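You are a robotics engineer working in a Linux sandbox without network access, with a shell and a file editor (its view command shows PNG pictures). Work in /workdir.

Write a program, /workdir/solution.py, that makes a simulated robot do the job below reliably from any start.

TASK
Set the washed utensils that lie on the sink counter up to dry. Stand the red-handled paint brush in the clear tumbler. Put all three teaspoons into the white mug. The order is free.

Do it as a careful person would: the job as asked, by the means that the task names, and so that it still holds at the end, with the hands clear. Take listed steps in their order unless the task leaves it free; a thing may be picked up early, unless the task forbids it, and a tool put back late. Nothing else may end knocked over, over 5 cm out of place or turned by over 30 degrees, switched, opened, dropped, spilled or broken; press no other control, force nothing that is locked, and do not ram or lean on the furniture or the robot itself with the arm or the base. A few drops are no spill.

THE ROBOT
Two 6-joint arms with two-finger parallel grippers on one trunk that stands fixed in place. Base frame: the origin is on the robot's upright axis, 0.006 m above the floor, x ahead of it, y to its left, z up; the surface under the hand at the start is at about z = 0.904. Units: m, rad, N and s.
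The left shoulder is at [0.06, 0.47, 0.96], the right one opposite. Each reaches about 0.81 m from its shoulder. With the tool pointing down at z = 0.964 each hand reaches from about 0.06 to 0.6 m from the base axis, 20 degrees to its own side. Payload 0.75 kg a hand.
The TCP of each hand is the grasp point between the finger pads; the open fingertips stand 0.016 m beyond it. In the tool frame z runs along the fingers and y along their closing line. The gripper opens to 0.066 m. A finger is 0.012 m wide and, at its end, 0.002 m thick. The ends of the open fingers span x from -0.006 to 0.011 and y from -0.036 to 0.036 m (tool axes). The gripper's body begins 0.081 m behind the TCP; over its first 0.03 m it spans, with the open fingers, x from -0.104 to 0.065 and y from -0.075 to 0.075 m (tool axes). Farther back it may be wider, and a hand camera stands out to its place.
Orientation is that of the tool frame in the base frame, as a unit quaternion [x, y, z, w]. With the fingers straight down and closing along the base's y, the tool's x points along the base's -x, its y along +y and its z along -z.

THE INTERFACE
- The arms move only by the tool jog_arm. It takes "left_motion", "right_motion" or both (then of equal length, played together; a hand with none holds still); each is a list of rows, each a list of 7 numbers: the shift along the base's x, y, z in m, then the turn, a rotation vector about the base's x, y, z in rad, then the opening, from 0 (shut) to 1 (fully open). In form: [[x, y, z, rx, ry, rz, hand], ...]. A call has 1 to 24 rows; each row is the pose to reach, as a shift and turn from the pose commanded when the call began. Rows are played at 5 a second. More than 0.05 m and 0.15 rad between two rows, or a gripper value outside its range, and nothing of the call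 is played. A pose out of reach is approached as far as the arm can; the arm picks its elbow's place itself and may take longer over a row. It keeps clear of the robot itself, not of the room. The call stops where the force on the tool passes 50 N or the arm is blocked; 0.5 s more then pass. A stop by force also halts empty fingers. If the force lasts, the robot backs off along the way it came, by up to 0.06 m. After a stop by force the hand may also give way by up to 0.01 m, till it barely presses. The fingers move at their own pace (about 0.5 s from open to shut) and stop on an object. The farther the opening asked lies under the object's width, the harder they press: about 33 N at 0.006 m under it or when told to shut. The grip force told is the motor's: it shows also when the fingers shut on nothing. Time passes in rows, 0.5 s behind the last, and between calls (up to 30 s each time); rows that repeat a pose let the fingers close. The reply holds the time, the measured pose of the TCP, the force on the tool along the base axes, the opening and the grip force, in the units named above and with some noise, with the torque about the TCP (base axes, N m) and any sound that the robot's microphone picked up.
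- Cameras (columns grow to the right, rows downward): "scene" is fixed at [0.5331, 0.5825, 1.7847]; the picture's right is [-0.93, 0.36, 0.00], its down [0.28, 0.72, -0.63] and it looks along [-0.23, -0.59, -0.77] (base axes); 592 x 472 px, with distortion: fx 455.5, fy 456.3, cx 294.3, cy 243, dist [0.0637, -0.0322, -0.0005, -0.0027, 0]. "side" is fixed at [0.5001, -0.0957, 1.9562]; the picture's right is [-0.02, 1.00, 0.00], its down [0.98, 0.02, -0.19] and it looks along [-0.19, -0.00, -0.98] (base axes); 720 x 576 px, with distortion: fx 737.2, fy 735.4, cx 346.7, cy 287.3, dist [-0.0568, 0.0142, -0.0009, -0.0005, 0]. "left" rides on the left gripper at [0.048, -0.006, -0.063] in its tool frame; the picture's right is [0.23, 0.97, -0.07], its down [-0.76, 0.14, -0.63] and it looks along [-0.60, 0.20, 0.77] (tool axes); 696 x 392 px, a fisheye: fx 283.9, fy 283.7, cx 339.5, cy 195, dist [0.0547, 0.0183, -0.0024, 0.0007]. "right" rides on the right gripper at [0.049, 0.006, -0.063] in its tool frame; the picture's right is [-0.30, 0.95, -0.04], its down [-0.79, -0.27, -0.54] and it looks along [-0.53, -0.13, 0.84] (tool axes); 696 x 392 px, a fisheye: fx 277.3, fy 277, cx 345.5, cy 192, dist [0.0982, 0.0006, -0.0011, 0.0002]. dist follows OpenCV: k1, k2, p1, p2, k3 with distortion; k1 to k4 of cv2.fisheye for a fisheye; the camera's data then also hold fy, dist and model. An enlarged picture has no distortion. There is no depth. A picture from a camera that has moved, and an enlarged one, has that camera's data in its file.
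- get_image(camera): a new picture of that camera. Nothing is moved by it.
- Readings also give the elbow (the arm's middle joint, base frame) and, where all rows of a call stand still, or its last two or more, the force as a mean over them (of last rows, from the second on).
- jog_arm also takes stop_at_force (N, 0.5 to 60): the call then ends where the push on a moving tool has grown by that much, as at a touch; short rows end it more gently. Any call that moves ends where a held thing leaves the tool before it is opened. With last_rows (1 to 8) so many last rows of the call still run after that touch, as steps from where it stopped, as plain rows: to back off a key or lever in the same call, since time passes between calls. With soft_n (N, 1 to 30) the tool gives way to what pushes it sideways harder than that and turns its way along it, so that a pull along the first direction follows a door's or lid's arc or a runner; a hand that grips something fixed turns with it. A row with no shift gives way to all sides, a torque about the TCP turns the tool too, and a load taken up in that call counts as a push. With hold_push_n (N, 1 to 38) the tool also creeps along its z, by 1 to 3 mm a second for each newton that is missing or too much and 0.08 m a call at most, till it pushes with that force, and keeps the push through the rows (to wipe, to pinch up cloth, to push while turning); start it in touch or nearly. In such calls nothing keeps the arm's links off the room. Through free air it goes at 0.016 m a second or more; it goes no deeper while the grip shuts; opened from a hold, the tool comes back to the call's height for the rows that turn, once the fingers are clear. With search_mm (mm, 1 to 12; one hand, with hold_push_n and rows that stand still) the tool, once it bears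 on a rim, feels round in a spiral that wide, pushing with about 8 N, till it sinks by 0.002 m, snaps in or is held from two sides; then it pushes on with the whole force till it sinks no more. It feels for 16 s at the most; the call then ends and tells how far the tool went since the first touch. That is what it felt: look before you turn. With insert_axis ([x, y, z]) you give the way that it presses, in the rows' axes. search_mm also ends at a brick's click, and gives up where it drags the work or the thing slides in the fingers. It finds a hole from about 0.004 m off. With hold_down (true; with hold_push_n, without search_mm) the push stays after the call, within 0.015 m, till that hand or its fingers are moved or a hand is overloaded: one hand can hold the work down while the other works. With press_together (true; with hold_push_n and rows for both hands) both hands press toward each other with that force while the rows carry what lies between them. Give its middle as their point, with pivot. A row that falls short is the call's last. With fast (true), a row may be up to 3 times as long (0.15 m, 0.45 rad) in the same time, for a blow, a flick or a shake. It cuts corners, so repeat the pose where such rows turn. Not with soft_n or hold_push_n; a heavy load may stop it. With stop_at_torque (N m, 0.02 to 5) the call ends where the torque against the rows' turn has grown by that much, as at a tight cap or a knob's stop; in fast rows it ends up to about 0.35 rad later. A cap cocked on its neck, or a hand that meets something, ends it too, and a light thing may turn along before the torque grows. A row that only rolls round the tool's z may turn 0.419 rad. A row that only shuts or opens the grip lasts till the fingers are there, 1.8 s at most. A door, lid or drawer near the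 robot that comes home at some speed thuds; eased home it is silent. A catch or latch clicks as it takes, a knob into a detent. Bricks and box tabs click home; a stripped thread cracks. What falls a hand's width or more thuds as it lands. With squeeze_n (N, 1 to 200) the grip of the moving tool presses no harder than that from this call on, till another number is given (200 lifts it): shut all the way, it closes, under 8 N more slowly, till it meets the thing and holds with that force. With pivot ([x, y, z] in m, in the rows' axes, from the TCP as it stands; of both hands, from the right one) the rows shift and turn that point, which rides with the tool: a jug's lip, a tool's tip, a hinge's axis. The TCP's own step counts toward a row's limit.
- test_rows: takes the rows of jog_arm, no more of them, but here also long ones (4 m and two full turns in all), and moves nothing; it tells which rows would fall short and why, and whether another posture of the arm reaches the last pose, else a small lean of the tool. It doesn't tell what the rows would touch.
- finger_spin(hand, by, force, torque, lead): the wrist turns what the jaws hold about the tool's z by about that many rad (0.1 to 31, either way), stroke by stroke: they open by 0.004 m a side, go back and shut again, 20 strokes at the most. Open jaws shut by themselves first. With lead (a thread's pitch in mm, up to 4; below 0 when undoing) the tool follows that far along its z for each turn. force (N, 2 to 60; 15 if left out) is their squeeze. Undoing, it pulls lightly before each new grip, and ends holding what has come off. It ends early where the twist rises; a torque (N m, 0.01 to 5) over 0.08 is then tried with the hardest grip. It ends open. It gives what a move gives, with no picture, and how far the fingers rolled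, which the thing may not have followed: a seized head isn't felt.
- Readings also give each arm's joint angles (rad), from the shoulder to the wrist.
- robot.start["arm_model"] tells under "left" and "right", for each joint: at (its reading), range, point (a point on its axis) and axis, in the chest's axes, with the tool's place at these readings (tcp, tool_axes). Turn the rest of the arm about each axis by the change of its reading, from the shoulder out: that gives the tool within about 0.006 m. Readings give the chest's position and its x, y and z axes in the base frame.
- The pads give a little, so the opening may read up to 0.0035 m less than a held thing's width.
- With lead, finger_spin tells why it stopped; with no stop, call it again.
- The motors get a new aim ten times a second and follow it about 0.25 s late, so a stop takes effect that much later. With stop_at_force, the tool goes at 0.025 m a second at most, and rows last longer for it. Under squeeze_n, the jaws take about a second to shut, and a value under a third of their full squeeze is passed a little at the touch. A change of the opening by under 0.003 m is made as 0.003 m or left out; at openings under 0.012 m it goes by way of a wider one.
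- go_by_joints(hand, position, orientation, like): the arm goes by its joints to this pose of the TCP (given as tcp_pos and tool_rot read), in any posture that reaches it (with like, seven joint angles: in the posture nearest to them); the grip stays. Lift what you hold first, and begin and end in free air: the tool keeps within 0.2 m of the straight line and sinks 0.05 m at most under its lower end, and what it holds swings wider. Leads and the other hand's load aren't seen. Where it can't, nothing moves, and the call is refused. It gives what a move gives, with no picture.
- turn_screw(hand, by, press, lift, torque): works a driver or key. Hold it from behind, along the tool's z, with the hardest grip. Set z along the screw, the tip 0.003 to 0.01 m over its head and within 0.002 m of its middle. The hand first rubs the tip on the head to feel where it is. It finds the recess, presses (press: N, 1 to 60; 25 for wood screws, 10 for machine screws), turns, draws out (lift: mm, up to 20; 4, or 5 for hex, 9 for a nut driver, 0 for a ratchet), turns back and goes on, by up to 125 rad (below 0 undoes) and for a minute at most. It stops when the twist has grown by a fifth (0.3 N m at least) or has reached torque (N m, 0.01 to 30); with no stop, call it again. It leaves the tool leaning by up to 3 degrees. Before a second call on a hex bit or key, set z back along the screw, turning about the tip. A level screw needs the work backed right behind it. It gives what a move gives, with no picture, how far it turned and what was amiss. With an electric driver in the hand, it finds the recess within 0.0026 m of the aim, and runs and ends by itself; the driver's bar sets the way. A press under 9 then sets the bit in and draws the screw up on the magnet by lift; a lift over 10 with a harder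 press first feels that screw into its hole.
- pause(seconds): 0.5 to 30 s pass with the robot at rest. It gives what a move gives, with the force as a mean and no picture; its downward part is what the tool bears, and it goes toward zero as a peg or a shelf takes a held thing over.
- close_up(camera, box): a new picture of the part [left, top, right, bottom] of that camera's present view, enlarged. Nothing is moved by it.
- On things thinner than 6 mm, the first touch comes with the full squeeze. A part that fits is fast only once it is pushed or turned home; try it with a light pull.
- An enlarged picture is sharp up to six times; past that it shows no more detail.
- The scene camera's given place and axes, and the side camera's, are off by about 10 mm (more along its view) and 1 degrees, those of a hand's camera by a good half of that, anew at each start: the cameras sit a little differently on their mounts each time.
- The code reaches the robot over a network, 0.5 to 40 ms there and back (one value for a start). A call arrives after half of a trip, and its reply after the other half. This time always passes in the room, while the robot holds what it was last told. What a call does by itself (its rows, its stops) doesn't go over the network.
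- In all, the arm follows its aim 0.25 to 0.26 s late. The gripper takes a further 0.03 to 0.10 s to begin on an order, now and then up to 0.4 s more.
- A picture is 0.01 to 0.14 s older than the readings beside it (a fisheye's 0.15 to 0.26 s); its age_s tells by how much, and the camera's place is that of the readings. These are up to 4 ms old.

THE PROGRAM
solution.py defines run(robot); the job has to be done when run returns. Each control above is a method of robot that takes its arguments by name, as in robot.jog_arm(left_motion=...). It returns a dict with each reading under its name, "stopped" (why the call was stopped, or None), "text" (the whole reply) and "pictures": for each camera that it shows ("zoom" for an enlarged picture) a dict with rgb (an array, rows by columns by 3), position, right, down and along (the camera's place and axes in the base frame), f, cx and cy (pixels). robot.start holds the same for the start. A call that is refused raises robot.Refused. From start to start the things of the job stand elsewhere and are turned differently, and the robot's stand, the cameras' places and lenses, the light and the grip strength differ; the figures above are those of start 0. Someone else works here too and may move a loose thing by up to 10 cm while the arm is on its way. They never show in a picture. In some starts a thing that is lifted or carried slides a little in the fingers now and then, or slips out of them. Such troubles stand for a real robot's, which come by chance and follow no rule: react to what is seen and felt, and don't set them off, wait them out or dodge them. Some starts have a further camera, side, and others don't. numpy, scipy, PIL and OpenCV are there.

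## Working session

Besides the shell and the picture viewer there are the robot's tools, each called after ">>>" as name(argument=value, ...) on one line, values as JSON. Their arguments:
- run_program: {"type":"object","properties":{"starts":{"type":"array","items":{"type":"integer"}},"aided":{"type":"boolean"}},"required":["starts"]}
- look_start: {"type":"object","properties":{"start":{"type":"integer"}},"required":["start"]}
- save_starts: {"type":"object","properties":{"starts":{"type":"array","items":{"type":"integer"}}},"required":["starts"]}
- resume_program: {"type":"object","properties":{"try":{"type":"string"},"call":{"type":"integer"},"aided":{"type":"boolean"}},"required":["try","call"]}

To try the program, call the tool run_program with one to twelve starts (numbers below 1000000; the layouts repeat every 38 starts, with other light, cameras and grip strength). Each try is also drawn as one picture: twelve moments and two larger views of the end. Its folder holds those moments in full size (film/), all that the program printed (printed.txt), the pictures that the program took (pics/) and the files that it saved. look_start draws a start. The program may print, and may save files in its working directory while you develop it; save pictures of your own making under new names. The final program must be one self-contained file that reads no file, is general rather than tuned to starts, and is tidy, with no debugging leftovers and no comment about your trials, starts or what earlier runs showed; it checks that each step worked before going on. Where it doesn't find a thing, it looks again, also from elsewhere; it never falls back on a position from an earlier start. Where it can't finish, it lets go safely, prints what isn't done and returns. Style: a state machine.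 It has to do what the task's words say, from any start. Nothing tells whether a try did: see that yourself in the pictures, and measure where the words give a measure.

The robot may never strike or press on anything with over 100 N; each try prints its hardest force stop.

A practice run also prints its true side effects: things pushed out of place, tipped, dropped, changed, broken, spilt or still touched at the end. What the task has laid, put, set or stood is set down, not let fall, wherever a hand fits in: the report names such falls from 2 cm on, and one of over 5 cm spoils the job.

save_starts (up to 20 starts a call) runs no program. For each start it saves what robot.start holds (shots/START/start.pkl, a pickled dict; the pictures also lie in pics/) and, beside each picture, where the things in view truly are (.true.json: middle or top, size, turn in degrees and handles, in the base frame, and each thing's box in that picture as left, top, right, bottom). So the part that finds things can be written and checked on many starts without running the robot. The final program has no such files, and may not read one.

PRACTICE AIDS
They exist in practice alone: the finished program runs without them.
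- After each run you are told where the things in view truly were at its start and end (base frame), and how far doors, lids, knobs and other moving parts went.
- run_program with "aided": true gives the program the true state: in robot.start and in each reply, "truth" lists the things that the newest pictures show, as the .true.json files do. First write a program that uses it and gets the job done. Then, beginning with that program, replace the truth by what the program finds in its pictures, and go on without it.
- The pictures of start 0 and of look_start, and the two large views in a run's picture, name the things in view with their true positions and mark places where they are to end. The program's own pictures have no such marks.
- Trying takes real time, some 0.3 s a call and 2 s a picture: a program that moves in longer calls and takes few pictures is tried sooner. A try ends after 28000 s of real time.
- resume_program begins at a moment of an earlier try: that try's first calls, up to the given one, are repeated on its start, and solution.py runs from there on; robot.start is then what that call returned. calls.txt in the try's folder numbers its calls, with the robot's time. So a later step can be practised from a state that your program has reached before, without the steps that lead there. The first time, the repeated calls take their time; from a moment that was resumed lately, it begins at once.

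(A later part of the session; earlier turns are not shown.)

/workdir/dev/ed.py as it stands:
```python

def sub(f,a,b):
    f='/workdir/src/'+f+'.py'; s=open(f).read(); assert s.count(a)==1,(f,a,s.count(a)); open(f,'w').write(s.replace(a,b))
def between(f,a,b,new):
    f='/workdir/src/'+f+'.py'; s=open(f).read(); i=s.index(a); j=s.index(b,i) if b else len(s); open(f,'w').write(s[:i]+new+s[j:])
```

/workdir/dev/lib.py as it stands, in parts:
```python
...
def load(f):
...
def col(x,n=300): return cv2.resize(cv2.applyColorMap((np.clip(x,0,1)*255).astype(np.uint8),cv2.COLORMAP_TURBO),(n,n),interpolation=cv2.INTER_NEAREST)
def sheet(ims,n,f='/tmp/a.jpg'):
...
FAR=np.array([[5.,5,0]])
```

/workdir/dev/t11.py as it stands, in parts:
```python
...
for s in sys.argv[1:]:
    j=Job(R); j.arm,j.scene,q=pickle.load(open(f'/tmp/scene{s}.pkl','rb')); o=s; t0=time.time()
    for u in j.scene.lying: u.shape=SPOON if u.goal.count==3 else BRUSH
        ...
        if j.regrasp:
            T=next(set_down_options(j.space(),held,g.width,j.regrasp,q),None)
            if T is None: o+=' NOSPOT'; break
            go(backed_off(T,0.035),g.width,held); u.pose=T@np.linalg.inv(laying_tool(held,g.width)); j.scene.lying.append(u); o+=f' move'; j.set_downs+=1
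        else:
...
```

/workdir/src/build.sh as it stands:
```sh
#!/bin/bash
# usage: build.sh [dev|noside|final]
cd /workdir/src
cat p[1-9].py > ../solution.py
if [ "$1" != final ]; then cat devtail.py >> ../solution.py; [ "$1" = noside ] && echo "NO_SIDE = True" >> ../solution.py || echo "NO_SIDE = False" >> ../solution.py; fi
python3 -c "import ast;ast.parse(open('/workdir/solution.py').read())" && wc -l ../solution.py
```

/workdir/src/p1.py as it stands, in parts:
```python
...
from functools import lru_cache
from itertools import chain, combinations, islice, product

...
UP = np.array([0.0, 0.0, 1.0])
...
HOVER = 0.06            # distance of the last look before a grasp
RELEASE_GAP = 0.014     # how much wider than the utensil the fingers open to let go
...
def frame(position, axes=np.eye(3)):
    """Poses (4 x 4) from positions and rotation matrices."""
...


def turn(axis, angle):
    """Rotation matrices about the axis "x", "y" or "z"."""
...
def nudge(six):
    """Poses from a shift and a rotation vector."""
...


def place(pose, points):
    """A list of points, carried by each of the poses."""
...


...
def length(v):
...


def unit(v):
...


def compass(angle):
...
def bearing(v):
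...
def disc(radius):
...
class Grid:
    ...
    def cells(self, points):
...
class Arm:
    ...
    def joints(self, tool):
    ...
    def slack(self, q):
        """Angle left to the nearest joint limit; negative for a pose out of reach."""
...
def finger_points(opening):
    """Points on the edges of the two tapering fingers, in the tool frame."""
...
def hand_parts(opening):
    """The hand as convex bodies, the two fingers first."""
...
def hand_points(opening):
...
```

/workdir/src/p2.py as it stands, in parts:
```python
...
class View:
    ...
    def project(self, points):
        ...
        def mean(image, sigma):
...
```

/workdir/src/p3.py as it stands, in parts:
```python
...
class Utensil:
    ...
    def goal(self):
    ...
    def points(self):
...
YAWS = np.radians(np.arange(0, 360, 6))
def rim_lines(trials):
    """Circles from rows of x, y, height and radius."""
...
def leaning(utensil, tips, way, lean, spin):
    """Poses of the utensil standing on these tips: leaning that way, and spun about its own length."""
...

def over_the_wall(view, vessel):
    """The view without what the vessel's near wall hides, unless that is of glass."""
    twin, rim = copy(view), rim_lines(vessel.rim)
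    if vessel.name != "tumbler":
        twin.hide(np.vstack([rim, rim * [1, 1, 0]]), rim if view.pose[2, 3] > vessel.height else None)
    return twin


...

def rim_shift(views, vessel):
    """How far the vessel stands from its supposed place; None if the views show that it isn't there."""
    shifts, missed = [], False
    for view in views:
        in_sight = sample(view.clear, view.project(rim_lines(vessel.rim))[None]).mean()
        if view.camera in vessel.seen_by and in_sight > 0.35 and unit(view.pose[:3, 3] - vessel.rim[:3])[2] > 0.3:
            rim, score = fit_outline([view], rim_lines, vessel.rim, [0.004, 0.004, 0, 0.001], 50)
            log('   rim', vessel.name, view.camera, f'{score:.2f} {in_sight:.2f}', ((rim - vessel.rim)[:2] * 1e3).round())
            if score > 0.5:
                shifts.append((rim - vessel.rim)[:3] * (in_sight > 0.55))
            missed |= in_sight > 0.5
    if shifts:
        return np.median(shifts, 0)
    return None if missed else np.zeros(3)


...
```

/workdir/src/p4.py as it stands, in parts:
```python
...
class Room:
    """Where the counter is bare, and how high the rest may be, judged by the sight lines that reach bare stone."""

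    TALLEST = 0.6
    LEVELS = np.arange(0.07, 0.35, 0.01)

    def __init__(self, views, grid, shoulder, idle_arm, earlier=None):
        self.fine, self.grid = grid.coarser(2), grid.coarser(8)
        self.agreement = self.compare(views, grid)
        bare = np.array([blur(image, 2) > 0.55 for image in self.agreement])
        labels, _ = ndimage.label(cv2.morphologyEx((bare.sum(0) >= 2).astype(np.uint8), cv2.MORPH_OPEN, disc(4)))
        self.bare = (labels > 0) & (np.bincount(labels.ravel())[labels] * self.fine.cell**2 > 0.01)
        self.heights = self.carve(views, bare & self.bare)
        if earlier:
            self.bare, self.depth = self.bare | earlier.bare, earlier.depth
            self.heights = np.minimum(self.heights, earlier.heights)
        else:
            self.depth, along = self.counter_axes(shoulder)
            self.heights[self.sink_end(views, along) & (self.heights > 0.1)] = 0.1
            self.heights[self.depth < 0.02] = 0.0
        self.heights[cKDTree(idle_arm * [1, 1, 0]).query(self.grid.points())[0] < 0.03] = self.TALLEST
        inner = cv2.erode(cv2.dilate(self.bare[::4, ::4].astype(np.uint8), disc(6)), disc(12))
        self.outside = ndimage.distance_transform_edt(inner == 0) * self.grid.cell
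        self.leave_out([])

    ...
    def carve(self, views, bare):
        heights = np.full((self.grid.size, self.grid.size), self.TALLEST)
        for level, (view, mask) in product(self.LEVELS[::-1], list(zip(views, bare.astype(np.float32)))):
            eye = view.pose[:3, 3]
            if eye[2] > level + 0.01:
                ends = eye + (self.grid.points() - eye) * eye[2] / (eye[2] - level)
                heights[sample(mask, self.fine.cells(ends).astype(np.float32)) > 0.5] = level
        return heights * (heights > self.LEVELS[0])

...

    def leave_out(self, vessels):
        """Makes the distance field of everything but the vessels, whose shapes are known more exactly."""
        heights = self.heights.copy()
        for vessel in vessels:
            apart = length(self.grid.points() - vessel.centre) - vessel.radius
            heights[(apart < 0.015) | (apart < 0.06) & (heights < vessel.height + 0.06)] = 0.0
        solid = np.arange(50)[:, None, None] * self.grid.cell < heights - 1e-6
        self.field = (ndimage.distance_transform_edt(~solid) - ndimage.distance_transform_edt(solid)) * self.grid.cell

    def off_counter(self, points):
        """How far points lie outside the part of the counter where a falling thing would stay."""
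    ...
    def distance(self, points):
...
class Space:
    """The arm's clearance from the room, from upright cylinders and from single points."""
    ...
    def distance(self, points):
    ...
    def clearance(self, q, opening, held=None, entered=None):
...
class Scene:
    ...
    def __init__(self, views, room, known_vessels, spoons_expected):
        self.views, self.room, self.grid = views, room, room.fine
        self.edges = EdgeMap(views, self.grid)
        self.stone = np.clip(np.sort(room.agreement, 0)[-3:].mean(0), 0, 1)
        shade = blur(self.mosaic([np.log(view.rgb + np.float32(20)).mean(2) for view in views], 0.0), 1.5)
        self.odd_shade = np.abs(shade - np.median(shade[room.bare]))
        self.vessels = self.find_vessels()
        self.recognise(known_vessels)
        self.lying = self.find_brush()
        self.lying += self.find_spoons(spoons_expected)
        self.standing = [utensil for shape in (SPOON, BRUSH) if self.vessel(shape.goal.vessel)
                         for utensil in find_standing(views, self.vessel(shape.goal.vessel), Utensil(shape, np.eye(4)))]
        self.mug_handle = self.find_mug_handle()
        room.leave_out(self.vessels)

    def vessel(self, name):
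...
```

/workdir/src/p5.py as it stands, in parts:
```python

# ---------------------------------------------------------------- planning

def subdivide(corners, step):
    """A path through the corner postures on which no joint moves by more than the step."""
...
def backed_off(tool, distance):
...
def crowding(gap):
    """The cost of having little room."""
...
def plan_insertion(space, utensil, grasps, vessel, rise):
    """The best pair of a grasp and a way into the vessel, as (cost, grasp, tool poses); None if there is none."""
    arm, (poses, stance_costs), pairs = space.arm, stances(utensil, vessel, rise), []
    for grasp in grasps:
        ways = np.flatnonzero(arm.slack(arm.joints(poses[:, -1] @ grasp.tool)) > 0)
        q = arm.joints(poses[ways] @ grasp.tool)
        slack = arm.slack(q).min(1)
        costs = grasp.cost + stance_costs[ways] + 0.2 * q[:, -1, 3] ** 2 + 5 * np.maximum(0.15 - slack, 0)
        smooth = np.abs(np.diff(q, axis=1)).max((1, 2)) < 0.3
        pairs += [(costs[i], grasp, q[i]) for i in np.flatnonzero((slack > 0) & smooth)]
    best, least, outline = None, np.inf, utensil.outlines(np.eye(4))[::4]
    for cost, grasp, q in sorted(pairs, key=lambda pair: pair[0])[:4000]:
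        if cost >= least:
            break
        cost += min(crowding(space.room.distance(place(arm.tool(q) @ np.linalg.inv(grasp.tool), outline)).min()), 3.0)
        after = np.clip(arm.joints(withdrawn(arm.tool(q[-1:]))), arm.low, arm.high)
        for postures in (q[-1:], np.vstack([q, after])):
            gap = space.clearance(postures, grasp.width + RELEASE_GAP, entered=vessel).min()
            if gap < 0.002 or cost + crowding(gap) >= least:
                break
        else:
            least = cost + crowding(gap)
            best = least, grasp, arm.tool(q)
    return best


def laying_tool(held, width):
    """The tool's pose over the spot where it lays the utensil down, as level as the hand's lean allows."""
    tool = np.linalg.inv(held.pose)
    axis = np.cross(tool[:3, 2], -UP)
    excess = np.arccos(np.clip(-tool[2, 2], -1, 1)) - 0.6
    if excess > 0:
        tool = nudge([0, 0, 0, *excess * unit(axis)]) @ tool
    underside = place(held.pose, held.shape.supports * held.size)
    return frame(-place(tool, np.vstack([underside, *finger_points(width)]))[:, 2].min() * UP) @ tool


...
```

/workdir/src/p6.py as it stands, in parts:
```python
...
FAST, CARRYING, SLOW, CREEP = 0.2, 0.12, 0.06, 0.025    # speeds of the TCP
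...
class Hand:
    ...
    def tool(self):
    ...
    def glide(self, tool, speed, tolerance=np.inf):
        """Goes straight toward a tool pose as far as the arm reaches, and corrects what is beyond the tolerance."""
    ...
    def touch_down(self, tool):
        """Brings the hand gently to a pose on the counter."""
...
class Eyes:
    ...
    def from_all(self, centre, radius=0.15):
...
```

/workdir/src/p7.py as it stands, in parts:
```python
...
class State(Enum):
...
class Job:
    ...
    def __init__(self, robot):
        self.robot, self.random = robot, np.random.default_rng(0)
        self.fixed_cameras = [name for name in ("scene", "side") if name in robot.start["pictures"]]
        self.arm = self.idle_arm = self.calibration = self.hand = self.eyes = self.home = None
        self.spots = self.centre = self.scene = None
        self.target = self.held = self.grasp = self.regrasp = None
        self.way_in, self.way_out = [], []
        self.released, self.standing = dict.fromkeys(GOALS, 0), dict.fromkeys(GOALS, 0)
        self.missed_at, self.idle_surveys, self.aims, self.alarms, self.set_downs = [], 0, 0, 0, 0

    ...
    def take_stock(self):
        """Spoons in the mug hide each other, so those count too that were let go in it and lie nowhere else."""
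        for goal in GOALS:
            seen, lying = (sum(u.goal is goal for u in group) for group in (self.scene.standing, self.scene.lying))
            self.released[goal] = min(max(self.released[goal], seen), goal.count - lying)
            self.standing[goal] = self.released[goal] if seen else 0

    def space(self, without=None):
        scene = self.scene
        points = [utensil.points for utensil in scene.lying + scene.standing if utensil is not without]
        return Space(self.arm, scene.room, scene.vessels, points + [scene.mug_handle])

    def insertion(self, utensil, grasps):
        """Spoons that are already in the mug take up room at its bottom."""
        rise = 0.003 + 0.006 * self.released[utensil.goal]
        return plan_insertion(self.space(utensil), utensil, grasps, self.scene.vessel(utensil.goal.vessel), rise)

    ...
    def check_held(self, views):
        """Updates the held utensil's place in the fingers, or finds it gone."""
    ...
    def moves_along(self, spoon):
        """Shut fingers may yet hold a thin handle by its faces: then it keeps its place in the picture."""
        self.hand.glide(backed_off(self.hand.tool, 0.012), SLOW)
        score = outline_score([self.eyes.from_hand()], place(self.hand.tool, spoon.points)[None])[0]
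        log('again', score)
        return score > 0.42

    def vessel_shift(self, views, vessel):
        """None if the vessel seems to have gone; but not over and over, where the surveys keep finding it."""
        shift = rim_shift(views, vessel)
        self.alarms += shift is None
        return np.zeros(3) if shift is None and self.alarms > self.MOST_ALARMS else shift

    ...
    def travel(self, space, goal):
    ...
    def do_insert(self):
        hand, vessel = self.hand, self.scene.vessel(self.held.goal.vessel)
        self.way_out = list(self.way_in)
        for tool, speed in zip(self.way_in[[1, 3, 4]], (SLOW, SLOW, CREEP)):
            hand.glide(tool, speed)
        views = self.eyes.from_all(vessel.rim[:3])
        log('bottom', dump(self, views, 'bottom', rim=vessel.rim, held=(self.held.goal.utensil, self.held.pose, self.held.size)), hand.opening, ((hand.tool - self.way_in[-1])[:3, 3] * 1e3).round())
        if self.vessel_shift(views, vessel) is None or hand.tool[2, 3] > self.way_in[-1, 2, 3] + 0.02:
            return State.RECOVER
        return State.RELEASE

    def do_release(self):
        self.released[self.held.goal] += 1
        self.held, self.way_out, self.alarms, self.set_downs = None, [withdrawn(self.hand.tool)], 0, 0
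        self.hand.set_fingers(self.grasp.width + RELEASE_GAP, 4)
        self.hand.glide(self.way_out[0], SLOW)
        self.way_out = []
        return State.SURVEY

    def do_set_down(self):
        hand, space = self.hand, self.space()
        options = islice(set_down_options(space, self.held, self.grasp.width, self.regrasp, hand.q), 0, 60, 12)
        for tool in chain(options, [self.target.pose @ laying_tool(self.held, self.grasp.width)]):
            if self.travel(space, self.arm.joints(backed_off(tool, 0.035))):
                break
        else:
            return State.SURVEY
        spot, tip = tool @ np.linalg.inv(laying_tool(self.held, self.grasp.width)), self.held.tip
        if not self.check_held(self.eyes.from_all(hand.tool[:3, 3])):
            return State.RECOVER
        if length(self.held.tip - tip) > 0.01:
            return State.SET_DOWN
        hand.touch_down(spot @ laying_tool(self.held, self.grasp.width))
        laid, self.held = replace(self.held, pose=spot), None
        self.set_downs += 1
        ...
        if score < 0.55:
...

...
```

View /tmp/a.jpg

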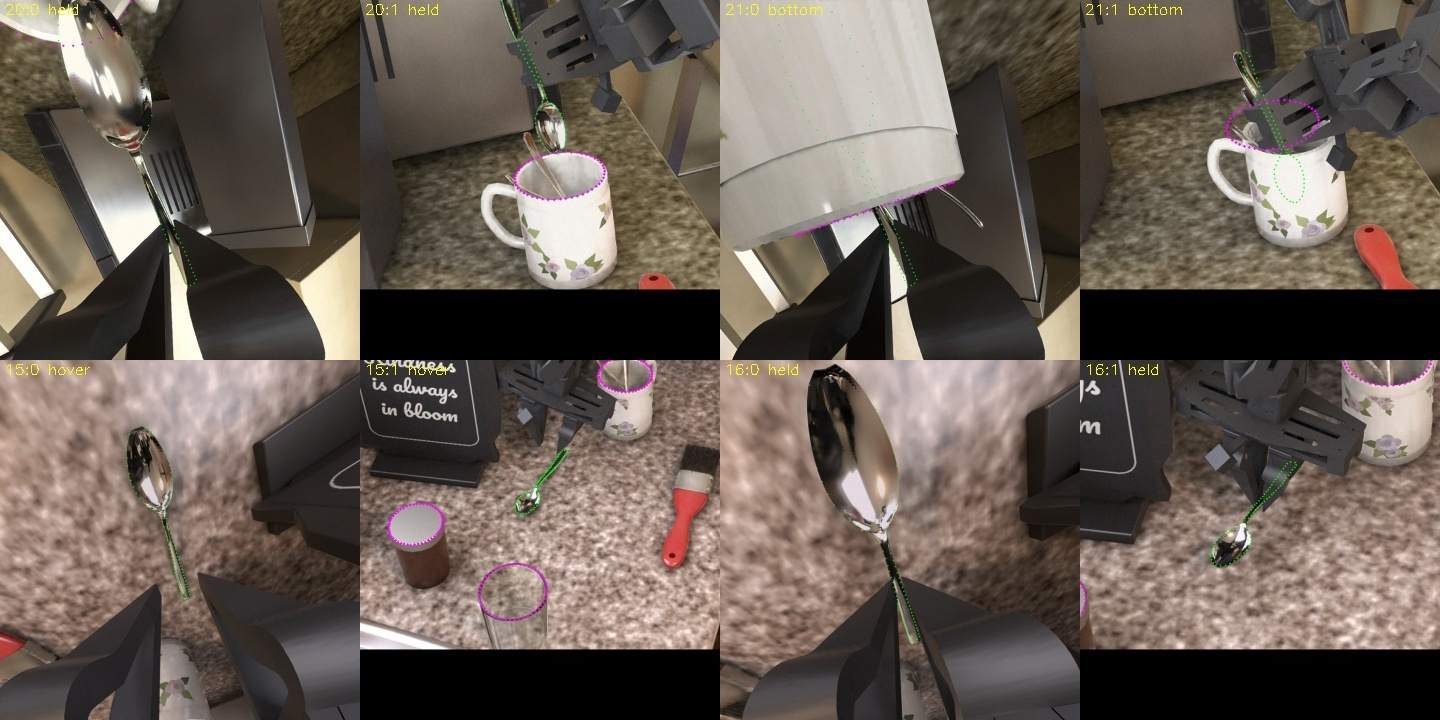

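```bash
cd /workdir/dev && export OMP_NUM_THREADS=1; cat > t21.py <<'E'
from lib import *
run,a,b=sys.argv[1],*map(int,sys.argv[2:4])
g=lambda n: load(glob.glob(f'/workdir/runs/{run}/{n:03d}_*.pkl')[0])
h=g(b); arm=h['arm']; room=None; ims=[]
T=arm.tool(h['q'])
for f in sorted(glob.glob(f'/workdir/runs/{run}/*_survey.pkl')):
    if int(f.split('/')[-1][:3])<=a:
        s=load(f); room=Room(s['views'],s['grid'],arm.shoulder,FAR,room)
        print(f[-14:],[[round(float(room.distance(place(backed_off(T,d),p)).min()),3) for p in hand_parts(.026)[4:]] for d in (0.025,-0.035)])
tr={t['name']:t for t in s['truth']+h['truth']}; print({k:tr[k] for k in tr if 'sign' in k})
A=np.array([tr[n]['centre'][:2] for n in ('transfer-wrapped mug','tumbler')]); R=np.array(s['rims'])[:,:2]
B=R[[np.argmin(length(R-p)) for p in A]]; ang=bearing(B[1]-B[0])-bearing(A[1]-A[0]); M=turn('z',ang)[:2,:2]; to=lambda P:(P-A.mean(0))@M.T+B.mean(0)
im=col(room.heights/0.4,800)
for n,t in tr.items():
    if 'sign' in n or n.endswith('canister'):
        P=np.array([[1,1],[1,-1],[-1,-1],[-1,1]])*np.array(t['size'][:2])/2@turn('z',np.radians(t['yaw']))[:2,:2].T+t['centre'][:2]
        cv2.polylines(im,[(s['grid'].cells(to(P))+4).astype(np.int32)],True,(255,255,255),1)
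for p in s['grid'].cells(place(backed_off(T,-.035),hand_points(.026)))+4: cv2.circle(im,(int(p[0]),int(p[1])),1,(255,0,255),-1)
v=h['views'][-1]; i2=v.rgb[...,::-1].copy()
for p in v.project(place(T,hand_points(h['opening']))): cv2.circle(i2,(int(p[0]),int(p[1])),1,(255,0,255),-1)
cv2.imwrite('/tmp/a.jpg',np.hstack([im[100:650,200:750],cv2.resize(i2,(int(550*i2.shape[1]/i2.shape[0]),550))]))
E
python3 t21.py 015_start12 14 16
```

```text
001_survey.pkl [[0.018, 0.038, 0.062, 0.06], [0.007, -0.008, 0.055, 0.045]]
009_survey.pkl [[0.018, 0.048, 0.062, 0.06], [0.007, -0.007, 0.055, 0.045]]
014_survey.pkl [[0.018, 0.048, 0.062, 0.06], [0.007, -0.007, 0.055, 0.045]]
{'chalkboard sign': {'name': 'chalkboard sign', 'centre': [0.733, -0.201, 1.068], 'size': [0.229, 0.074, 0.299], 'yaw': -174.0, 'tilt': 0, 'foot_top_z': [0.919, 1.217]}}
```

View /tmp/a.jpg

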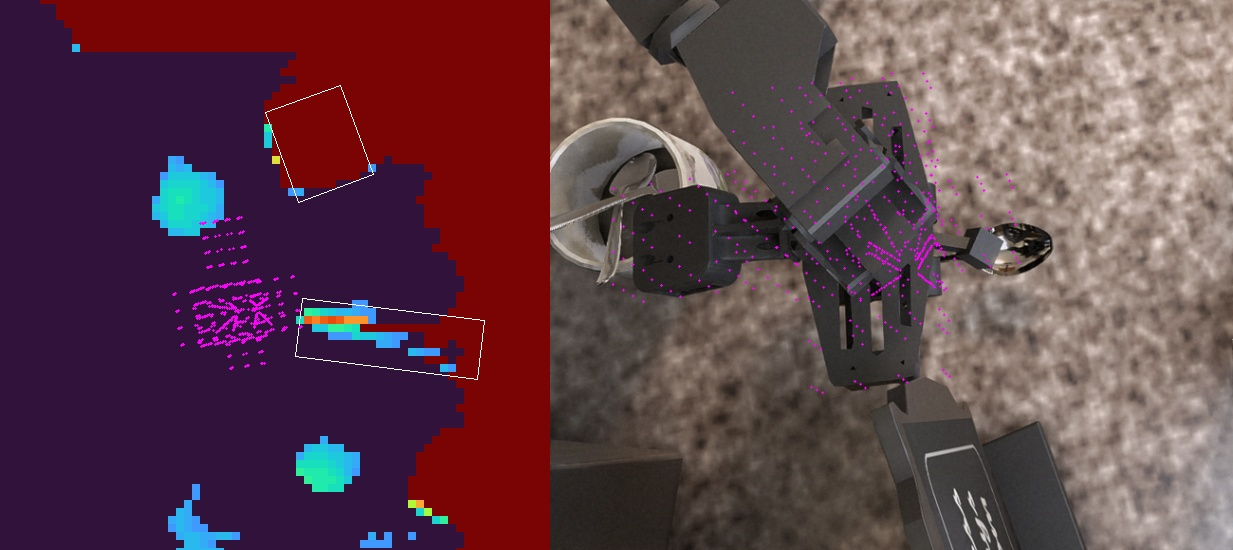

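```bash
cd /workdir/dev && export OMP_NUM_THREADS=1; for f in ../runs/01[45]_*/log.txt; do grep ' bottom ' $f | sed -E 's/.*\[(.*)\]/\1/' | awk '{printf "%s ", $3} END {printf "| "}'; done; echo; python3 - <<'E'
from ed import *
sub('p4','''        for level, (view, mask) in product(self.LEVELS[::-1], list(zip(views, bare.astype(np.float32)))):''','''        masks = [cv2.erode(mask.astype(np.float32), disc(2)) for mask in bare]
        for level, (view, mask) in product(self.LEVELS[::-1], list(zip(views, masks))):''')
sub('p4','''        self.field = (ndimage.distance_transform_edt(~solid) - ndimage.distance_transform_edt(solid)) * self.grid.cell
''','''        field = (ndimage.distance_transform_edt(~solid) - ndimage.distance_transform_edt(solid)) * self.grid.cell
        self.field = field - np.clip(0.4 * field, 0, self.DOUBT)
''')
sub('p4','''    TALLEST = 0.6
''','''    TALLEST = 0.6
    DOUBT = 0.01        # how far edges and corners may stand out beyond what is seen of them
''')
sub('p5','outline)).min()), 3.0)','outline)).min()), 10.0)')
between('p5','def laying_tool','\n\n# ------' if False else None,'''def resting(tool, held, width):
    """The tool's pose, lowered or raised till the utensil or the fingers just touch the counter."""
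    underside = place(held.pose, held.shape.supports * held.size)
    return frame(-place(tool, np.vstack([underside, *finger_points(width)]))[:, 2].min() * UP) @ tool


def laying_tool(held, width):
    """The tool's pose over the spot where it lays the utensil down, as level as the hand's lean allows."""
    tool = np.linalg.inv(held.pose)
    axis = np.cross(tool[:3, 2], -UP)
    excess = np.arccos(np.clip(-tool[2, 2], -1, 1)) - 0.6
    if excess > 0:
        tool = nudge([0, 0, 0, *excess * unit(axis)]) @ tool
    return resting(tool, held, width)


def set_down_options(space, held, width, regrasp, here):
    """Spots for the held utensil well inside the counter, with the tool's poses. The best allow the regrasp."""
    room, arm, tool = space.room, space.arm, laying_tool(held, width)
    spots = room.fine.points()[::10, ::10][cv2.erode(room.bare.astype(np.uint8), disc(4))[::10, ::10] > 0]
    poses = frame(spots[:, None], turn("z", YAWS[::3])).reshape(-1, 4, 4)
    outlines = held.outlines(poses)[:, ::4]
    gaps, outside = space.distance(outlines).min(1), room.off_counter(outlines).max(1)
    q = arm.joints(poses[:, None] @ [frame(0.008 * UP) @ tool, backed_off(tool, HOVER)])
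    costs = (10 * np.abs(length(poses[:, :3, 3] - arm.shoulder) - 0.48) + 100 * outside
             + 0.5 * length(q[:, 0] - here) + 50 * np.maximum(0.035 - gaps, 0))
    if regrasp:
        again = arm.joints(poses[:, None] @ [frame(0.01 * UP) @ regrasp.tool, backed_off(regrasp.tool, HOVER)])
        costs += 50 * (arm.slack(again).min(1) < 0.1)
    possible = np.flatnonzero((arm.slack(q).min(1) > 0.03) & (gaps > 0.012) & (outside < 0.035))
    best = possible[np.argsort(costs[possible])][:1200]
    gaps = space.clearance(q[best], width + RELEASE_GAP).min(1)
    costs = costs[best] + crowding(gaps - 0.008)
    if regrasp:
        costs += np.minimum(crowding(space.clearance(again[best], regrasp.opening).min(1) - 0.012), 50)
    return [(poses[best[i]], poses[best[i]] @ tool) for i in np.argsort(costs) if gaps[i] > 0.008]
''')
sub('p3','''def rim_shift(views, vessel):
    """How far the vessel stands from its supposed place; None if the views show that it isn't there."""''','''def rim_shift(views, vessel, reach):
    """How far the vessel stands from its supposed place; None if the views show that it isn't within reach of it."""''')
sub('p3','vessel.rim, [0.004, 0.004, 0, 0.001], 50)','vessel.rim, [reach, reach, 0, 0.001], int(12000 * reach))')
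sub('p7','''    def vessel_shift(self, views, vessel):''','''    def vessel_shift(self, views, vessel, reach=0.004):''')
sub('p7','shift = rim_shift(views, vessel)','shift = rim_shift(views, vessel, reach)')
sub('p7','''        if self.vessel_shift(views, vessel) is None or hand.tool[2, 3] > self.way_in[-1, 2, 3] + 0.02:
            return State.RECOVER
''','''        shift = self.vessel_shift(views, vessel, 0.014)
        if shift is None or length(shift) > 0.022 or hand.tool[2, 3] > self.way_in[-1, 2, 3] + 0.02:
            return State.RECOVER
''')
sub('p7','''        self.hand.glide(backed_off(self.hand.tool, 0.012), SLOW)
''','''        self.hand.glide(self.hand.tool @ frame([0, 0.008, -0.012]), SLOW)
''')
sub('p7','''        return Space(self.arm, scene.room, scene.vessels, points + [scene.mug_handle])
''','''        return Space(self.arm, scene.room, scene.vessels, [*points, scene.mug_handle, *self.unseen.values()])
''')
sub('p7','''            self.standing[goal] = self.released[goal] if seen else 0
''','''            self.standing[goal] = self.released[goal] if seen else 0
            if seen >= self.released[goal]:
                self.unseen.pop(goal, None)
''')
sub('p7','''        self.missed_at, self.idle''','''        self.unseen = {}    # where a utensil may lean that was let go in a vessel and hasn't been seen since
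        self.missed_at, self.idle''')
sub('p7','''        self.released[self.held.goal] += 1
        self.held, self.way_out''','''        goal = self.held.goal
        self.released[goal] += 1
        self.unseen[goal] = may_lean(self.held, self.hand.tool @ self.held.pose, self.scene.vessel(goal.vessel))
        self.held, self.way_out''')
sub('p3','''def over_the_wall(''','''def may_lean(utensil, pose, vessel):
    """Points that a utensil may come to fill after it is let go at this pose in the vessel."""
    way = bearing(-utensil.goal.lower_end * pose[:3, 0]) + np.linspace(-0.4, 0.4, 5)[:, None]
    offset = np.array([0.015, 0.03])
    tips = vessel.centre + utensil.goal.floor * UP - offset[:, None] * compass(way)
    lean = np.arctan2(vessel.radius - 0.005 + offset, vessel.height - utensil.goal.floor)
    return utensil.outlines(leaning(utensil, tips, way, lean, 0.0)).reshape(-1, 3)


def over_the_wall(''')
between('p7','        options = islice(set_down','        laid, self.held','''        options = set_down_options(space, self.held, self.grasp.width, self.regrasp, hand.q)[:40:8]
        for spot, tool in options + [(self.target.pose, self.target.pose @ self.grasp.tool)]:
            if self.travel(space, self.arm.joints(backed_off(tool, 0.035))):
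                break
        else:
            return State.SURVEY
        tip = self.held.tip
        if not self.check_held(self.eyes.from_all(hand.tool[:3, 3])):
            return State.RECOVER
        if length(self.held.tip - tip) > 0.012:
            return State.SET_DOWN
        hand.touch_down(resting(tool, self.held, self.grasp.width))
''')
sub('p1','from itertools import chain, combinations, islice, product','from itertools import combinations, product')
E
sed -i 's/T=next(set_down_options(j.space(),held,g.width,j.regrasp,q),None)/S_,T=(set_down_options(j.space(),held,g.width,j.regrasp,q)+[(None,None)])[0]/; s/u.pose=T@np.linalg.inv(laying_tool(held,g.width));/u.pose=S_; o+=" o%.0f"%(1e3*j.scene.room.off_counter(u.points).max());/' t11.py; cat t8.py | head -20
```

```text
-3. 27. 6. 3. 3. | -3. -1. 5. -0. | -4. -5. 2. 1. | 2. -0. 2. 1. | -4. 0. -0. 2. | -1. -4. 1. -0. | -3. 5. -0. 1. | -0. 12. 7. -0. | -2. 1. 0. 0. | -1. -0. -1. 0. | -1. -1. 1. -1. 4. | -0. -0. 1. 0. | -2. 7. 1. | 5. -1. 6. 3. | 0. 2. 4. -1. | 2. 6. 7. 2. | 
from lib import *
for f in SURVEYS:
    d=load(f); views=d['views']
    R=Room(views,d['grid'],d['arm'].shoulder,FAR); S=Scene(views,R,[],3)
    print(tag(f),len(S.lying),len(S.standing),end=' | ')
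    S.views=S.edges=None; R.agreement=None; pickle.dump((d['arm'],S,d['q']),open(f'/tmp/scene{tag(f)}.pkl','wb'))
```

```bash
cd /workdir/dev && export OMP_NUM_THREADS=1; sed -i 's/0.003 + 0.006 \* self.released/0.003 + 0.008 * self.released/' ../src/p7.py; timeout 280 python3 t8.py; python3 t21.py 015_start12 1 16 | head -1; (timeout 290 python3 t11.py 1 12 16 19 21 22 > /tmp/o1 2>&1 &  timeout 290 python3 t11.py 23 26 3 36 7 8 > /tmp/o2 2>&1; wait); cat /tmp/o1 /tmp/o2 | cut -c1-260
```

```text
1 4 0 | 3 4 0 | 7 4 0 | 8 4 0 | 12 4 0 | 16 4 0 | 19 4 0 | 21 4 0 | 22 4 0 | 23 4 0 | 26 4 0 | 36 4 0 | 001_survey.pkl [[0.002, 0.025, 0.05, 0.04], [-0.01, -0.01, 0.041, 0.034]]
1 | t(-6/-30/7) o29 move | t(-30/10/0) in 3.8 | t(-5/-10/14) o14 move | t(-22/10/0) in 2.6 | t(-5/20/-42) o0 move | t(-22/10/0) in 2.5 | p(30/-10/-7) in 2.3 LEFT 0 21s
12 | t(-5/-0/0) o0 move | t(-12/30/0) in 2.5 | t(-12/20/0) in 2.4 | t(-5/-10/-21) o0 move | t(-12/20/0) in 1.6 | p(29/-10/0) in 1.2 LEFT 0 58s
16 | t(-23/20/0) in 3.3 | t(-22/10/0) in 2.4 | t(-12/20/-14) in 3.2 | p(27/-20/0) in 0.8 LEFT 0 21s
19 | t(-6/-10/0) o0 move | t(-23/20/0) in 3.2 | t(-6/-20/7) o0 move | t(-22/10/0) in 2.4 | t(-12/-20/-21) o0 move | t(-12/20/0) in 1.6 | p(29/0/0) in 2.7 LEFT 0 40s
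21 | t(-23/30/0) in 3.3 | t(-6/-10/0) o0 move | t(-23/20/0) in 2.1 | t(-22/-0/-21) in 6.0 | p(28/-20/0) in 0.8 LEFT 0 39s
22 | t(-12/30/0) in 2.5 | t(-22/10/-7) in 4.5 | t(-6/-30/7) o0 move | t(-12/20/0) in 1.6 | p(29/-10/0) in 0.7 LEFT 0 36s
23 | t(-6/-10/0) o4 move | t(-12/30/0) in 2.5 | t(-6/-20/7) o19 move | t(-23/20/0) in 2.1 | t(-22/-0/21) in 6.4 | p(28/-10/0) in 1.5 LEFT 0 57s
26 | t(-23/20/7) in 4.4 | t(-5/-0/0) o0 move | t(-23/20/0) in 2.0 | t(-5/10/-14) o0 move | t(-12/20/0) in 1.5 | p(-28/0/0) o13 move | p(28/-20/0) in 0.6 LEFT 0 38s
3 | t(-23/30/0) in 2.6 | t(-12/20/0) in 2.6 | t(-12/10/0) in 2.4 | p(29/-10/0) in 1.1 LEFT 0 30s
36 | t(-23/30/0) in 2.5 | t(-22/10/0) in 2.2 | t(-5/-0/0) o0 move | t(-12/20/0) in 1.6 | p(-29/0/0) o0 move | p(29/-10/0) in 0.7 LEFT 0 38s
7 | t(-23/20/0) in 3.1 | t(-22/10/7) in 3.1 | t(-6/-30/7) o0 move | t(-12/20/0) in 1.6 | p(-28/0/-35) o2 move | p(27/-20/0) in 0.6 LEFT 0 16s
8 | t(-6/-20/0) o19 move | t(-30/-0/0) in 8.3 | t(-6/-10/0) o0 move | t(-12/30/0) in 3.0 | p(-29/10/0) o20 move | p(29/-10/0) in 0.9 LEFT 1 49s
```

```bash
cd /workdir/dev && export OMP_NUM_THREADS=1; cat > t22.py <<'E'
from lib import *
ims=[]
for s in sys.argv[1:]:
    arm,S,q=pickle.load(open(f'/tmp/scene{s}.pkl','rb')); R=S.room
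    H=(R.field<0).sum(0)*0.01; im=col(H/0.4,400)
    for P in [u.points for u in S.lying]+[rim_lines(v.rim) for v in S.vessels]:
        cv2.polylines(im,[(R.fine.cells(P)+2).astype(np.int32)],True,(255,255,255),1)
    cv2.putText(im,s,(5,20),0,0.6,(255,255,255),1); ims.append(im[:, 40:360])
sheet(ims,4)
E
python3 t22.py 8 26 36 1
```

```text
(no output)
```

View /tmp/a.jpg

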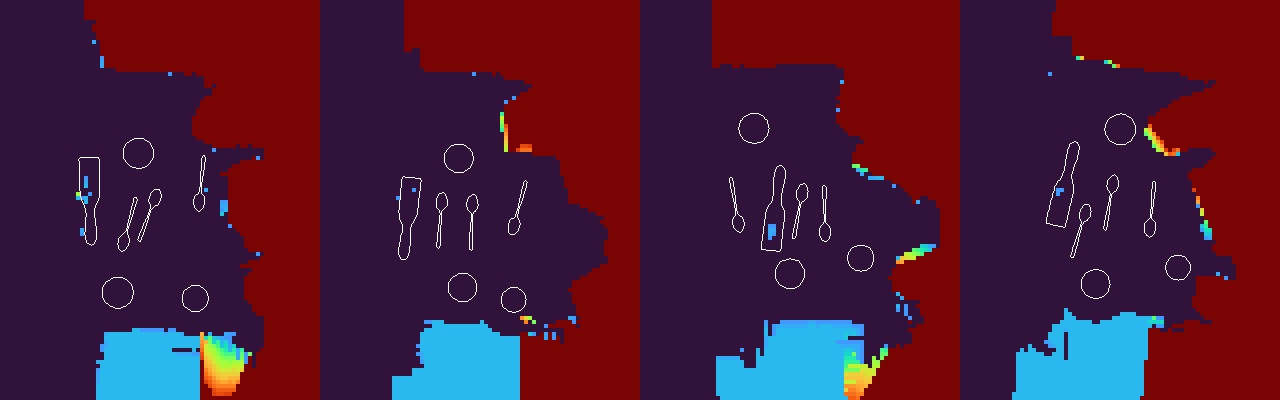

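```bash
cd /workdir/dev && export OMP_NUM_THREADS=1; python3 - <<'E'
from ed import *
sub('p4','''    def leave_out(self, vessels):
        """Makes the distance field of everything but the vessels, whose shapes are known more exactly."""
        heights = self.heights.copy()
''','''    def leave_out(self, vessels, utensils):
        """Makes the distance field of everything but these things, whose shapes are known more exactly."""
        islands, _ = ndimage.label(self.heights > 0, np.ones((3, 3)))
        away = cKDTree(np.vstack([-UP, *(utensil.points for utensil in utensils)])).query(self.grid.points())[0] > 0.03
        heights = self.heights * np.isin(islands, islands[away | (self.heights > 0.14)])
''')
sub('p4','self.leave_out([])','self.leave_out([], [])')
sub('p4','room.leave_out(self.vessels)','room.leave_out(self.vessels, self.lying)')
E
timeout 280 python3 t8.py; (timeout 290 python3 t11.py 1 19 26 > /tmp/o1 2>&1 &  timeout 290 python3 t11.py 36 8 > /tmp/o2 2>&1; wait); cat /tmp/o1 /tmp/o2 | cut -c1-260; ../src/build.sh dev
```

```text
1 4 0 | 3 4 0 | 7 4 0 | 8 4 0 | 12 4 0 | 16 4 0 | 19 4 0 | 21 4 0 | 22 4 0 | 23 4 0 | 26 4 0 | 36 4 0 | 1 | t(-6/-30/7) o29 move | t(-30/10/0) in 3.8 | t(-6/-20/7) o29 move | t(-22/10/0) in 2.6 | t(-5/20/-42) o0 move | t(-22/10/0) in 2.5 | p(29/0/0) in 1.6 LEFT 0 19s
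19 | t(-6/-10/0) o0 move | t(-23/20/0) in 3.2 | t(-6/-20/7) o0 move | t(-23/20/0) in 2.1 | t(-12/-20/-21) o0 move | t(-12/20/0) in 1.6 | p(29/-20/0) in 0.6 LEFT 0 40s
26 | t(-23/20/7) in 4.4 | t(-5/-0/0) o0 move | t(-23/20/0) in 2.0 | t(-5/10/-14) o0 move | t(-12/20/0) in 1.5 | p(28/-20/0) in 0.6 LEFT 0 35s
36 | t(-23/30/0) in 2.5 | t(-22/10/0) in 2.2 | t(-22/-0/0) in 3.7 | p(29/0/0) in 1.3 LEFT 0 32s
8 | t(-6/-20/0) o19 move | t(-30/-0/0) in 8.3 | t(-6/-10/0) o0 move | t(-12/30/0) in 2.0 | t(-5/-10/-28) o34 move | t(-12/20/-7) in 2.0 | p(-29/20/-7) o32 move | p(29/-20/0) in 0.9 LEFT 0 52s
1691 ../solution.py
```

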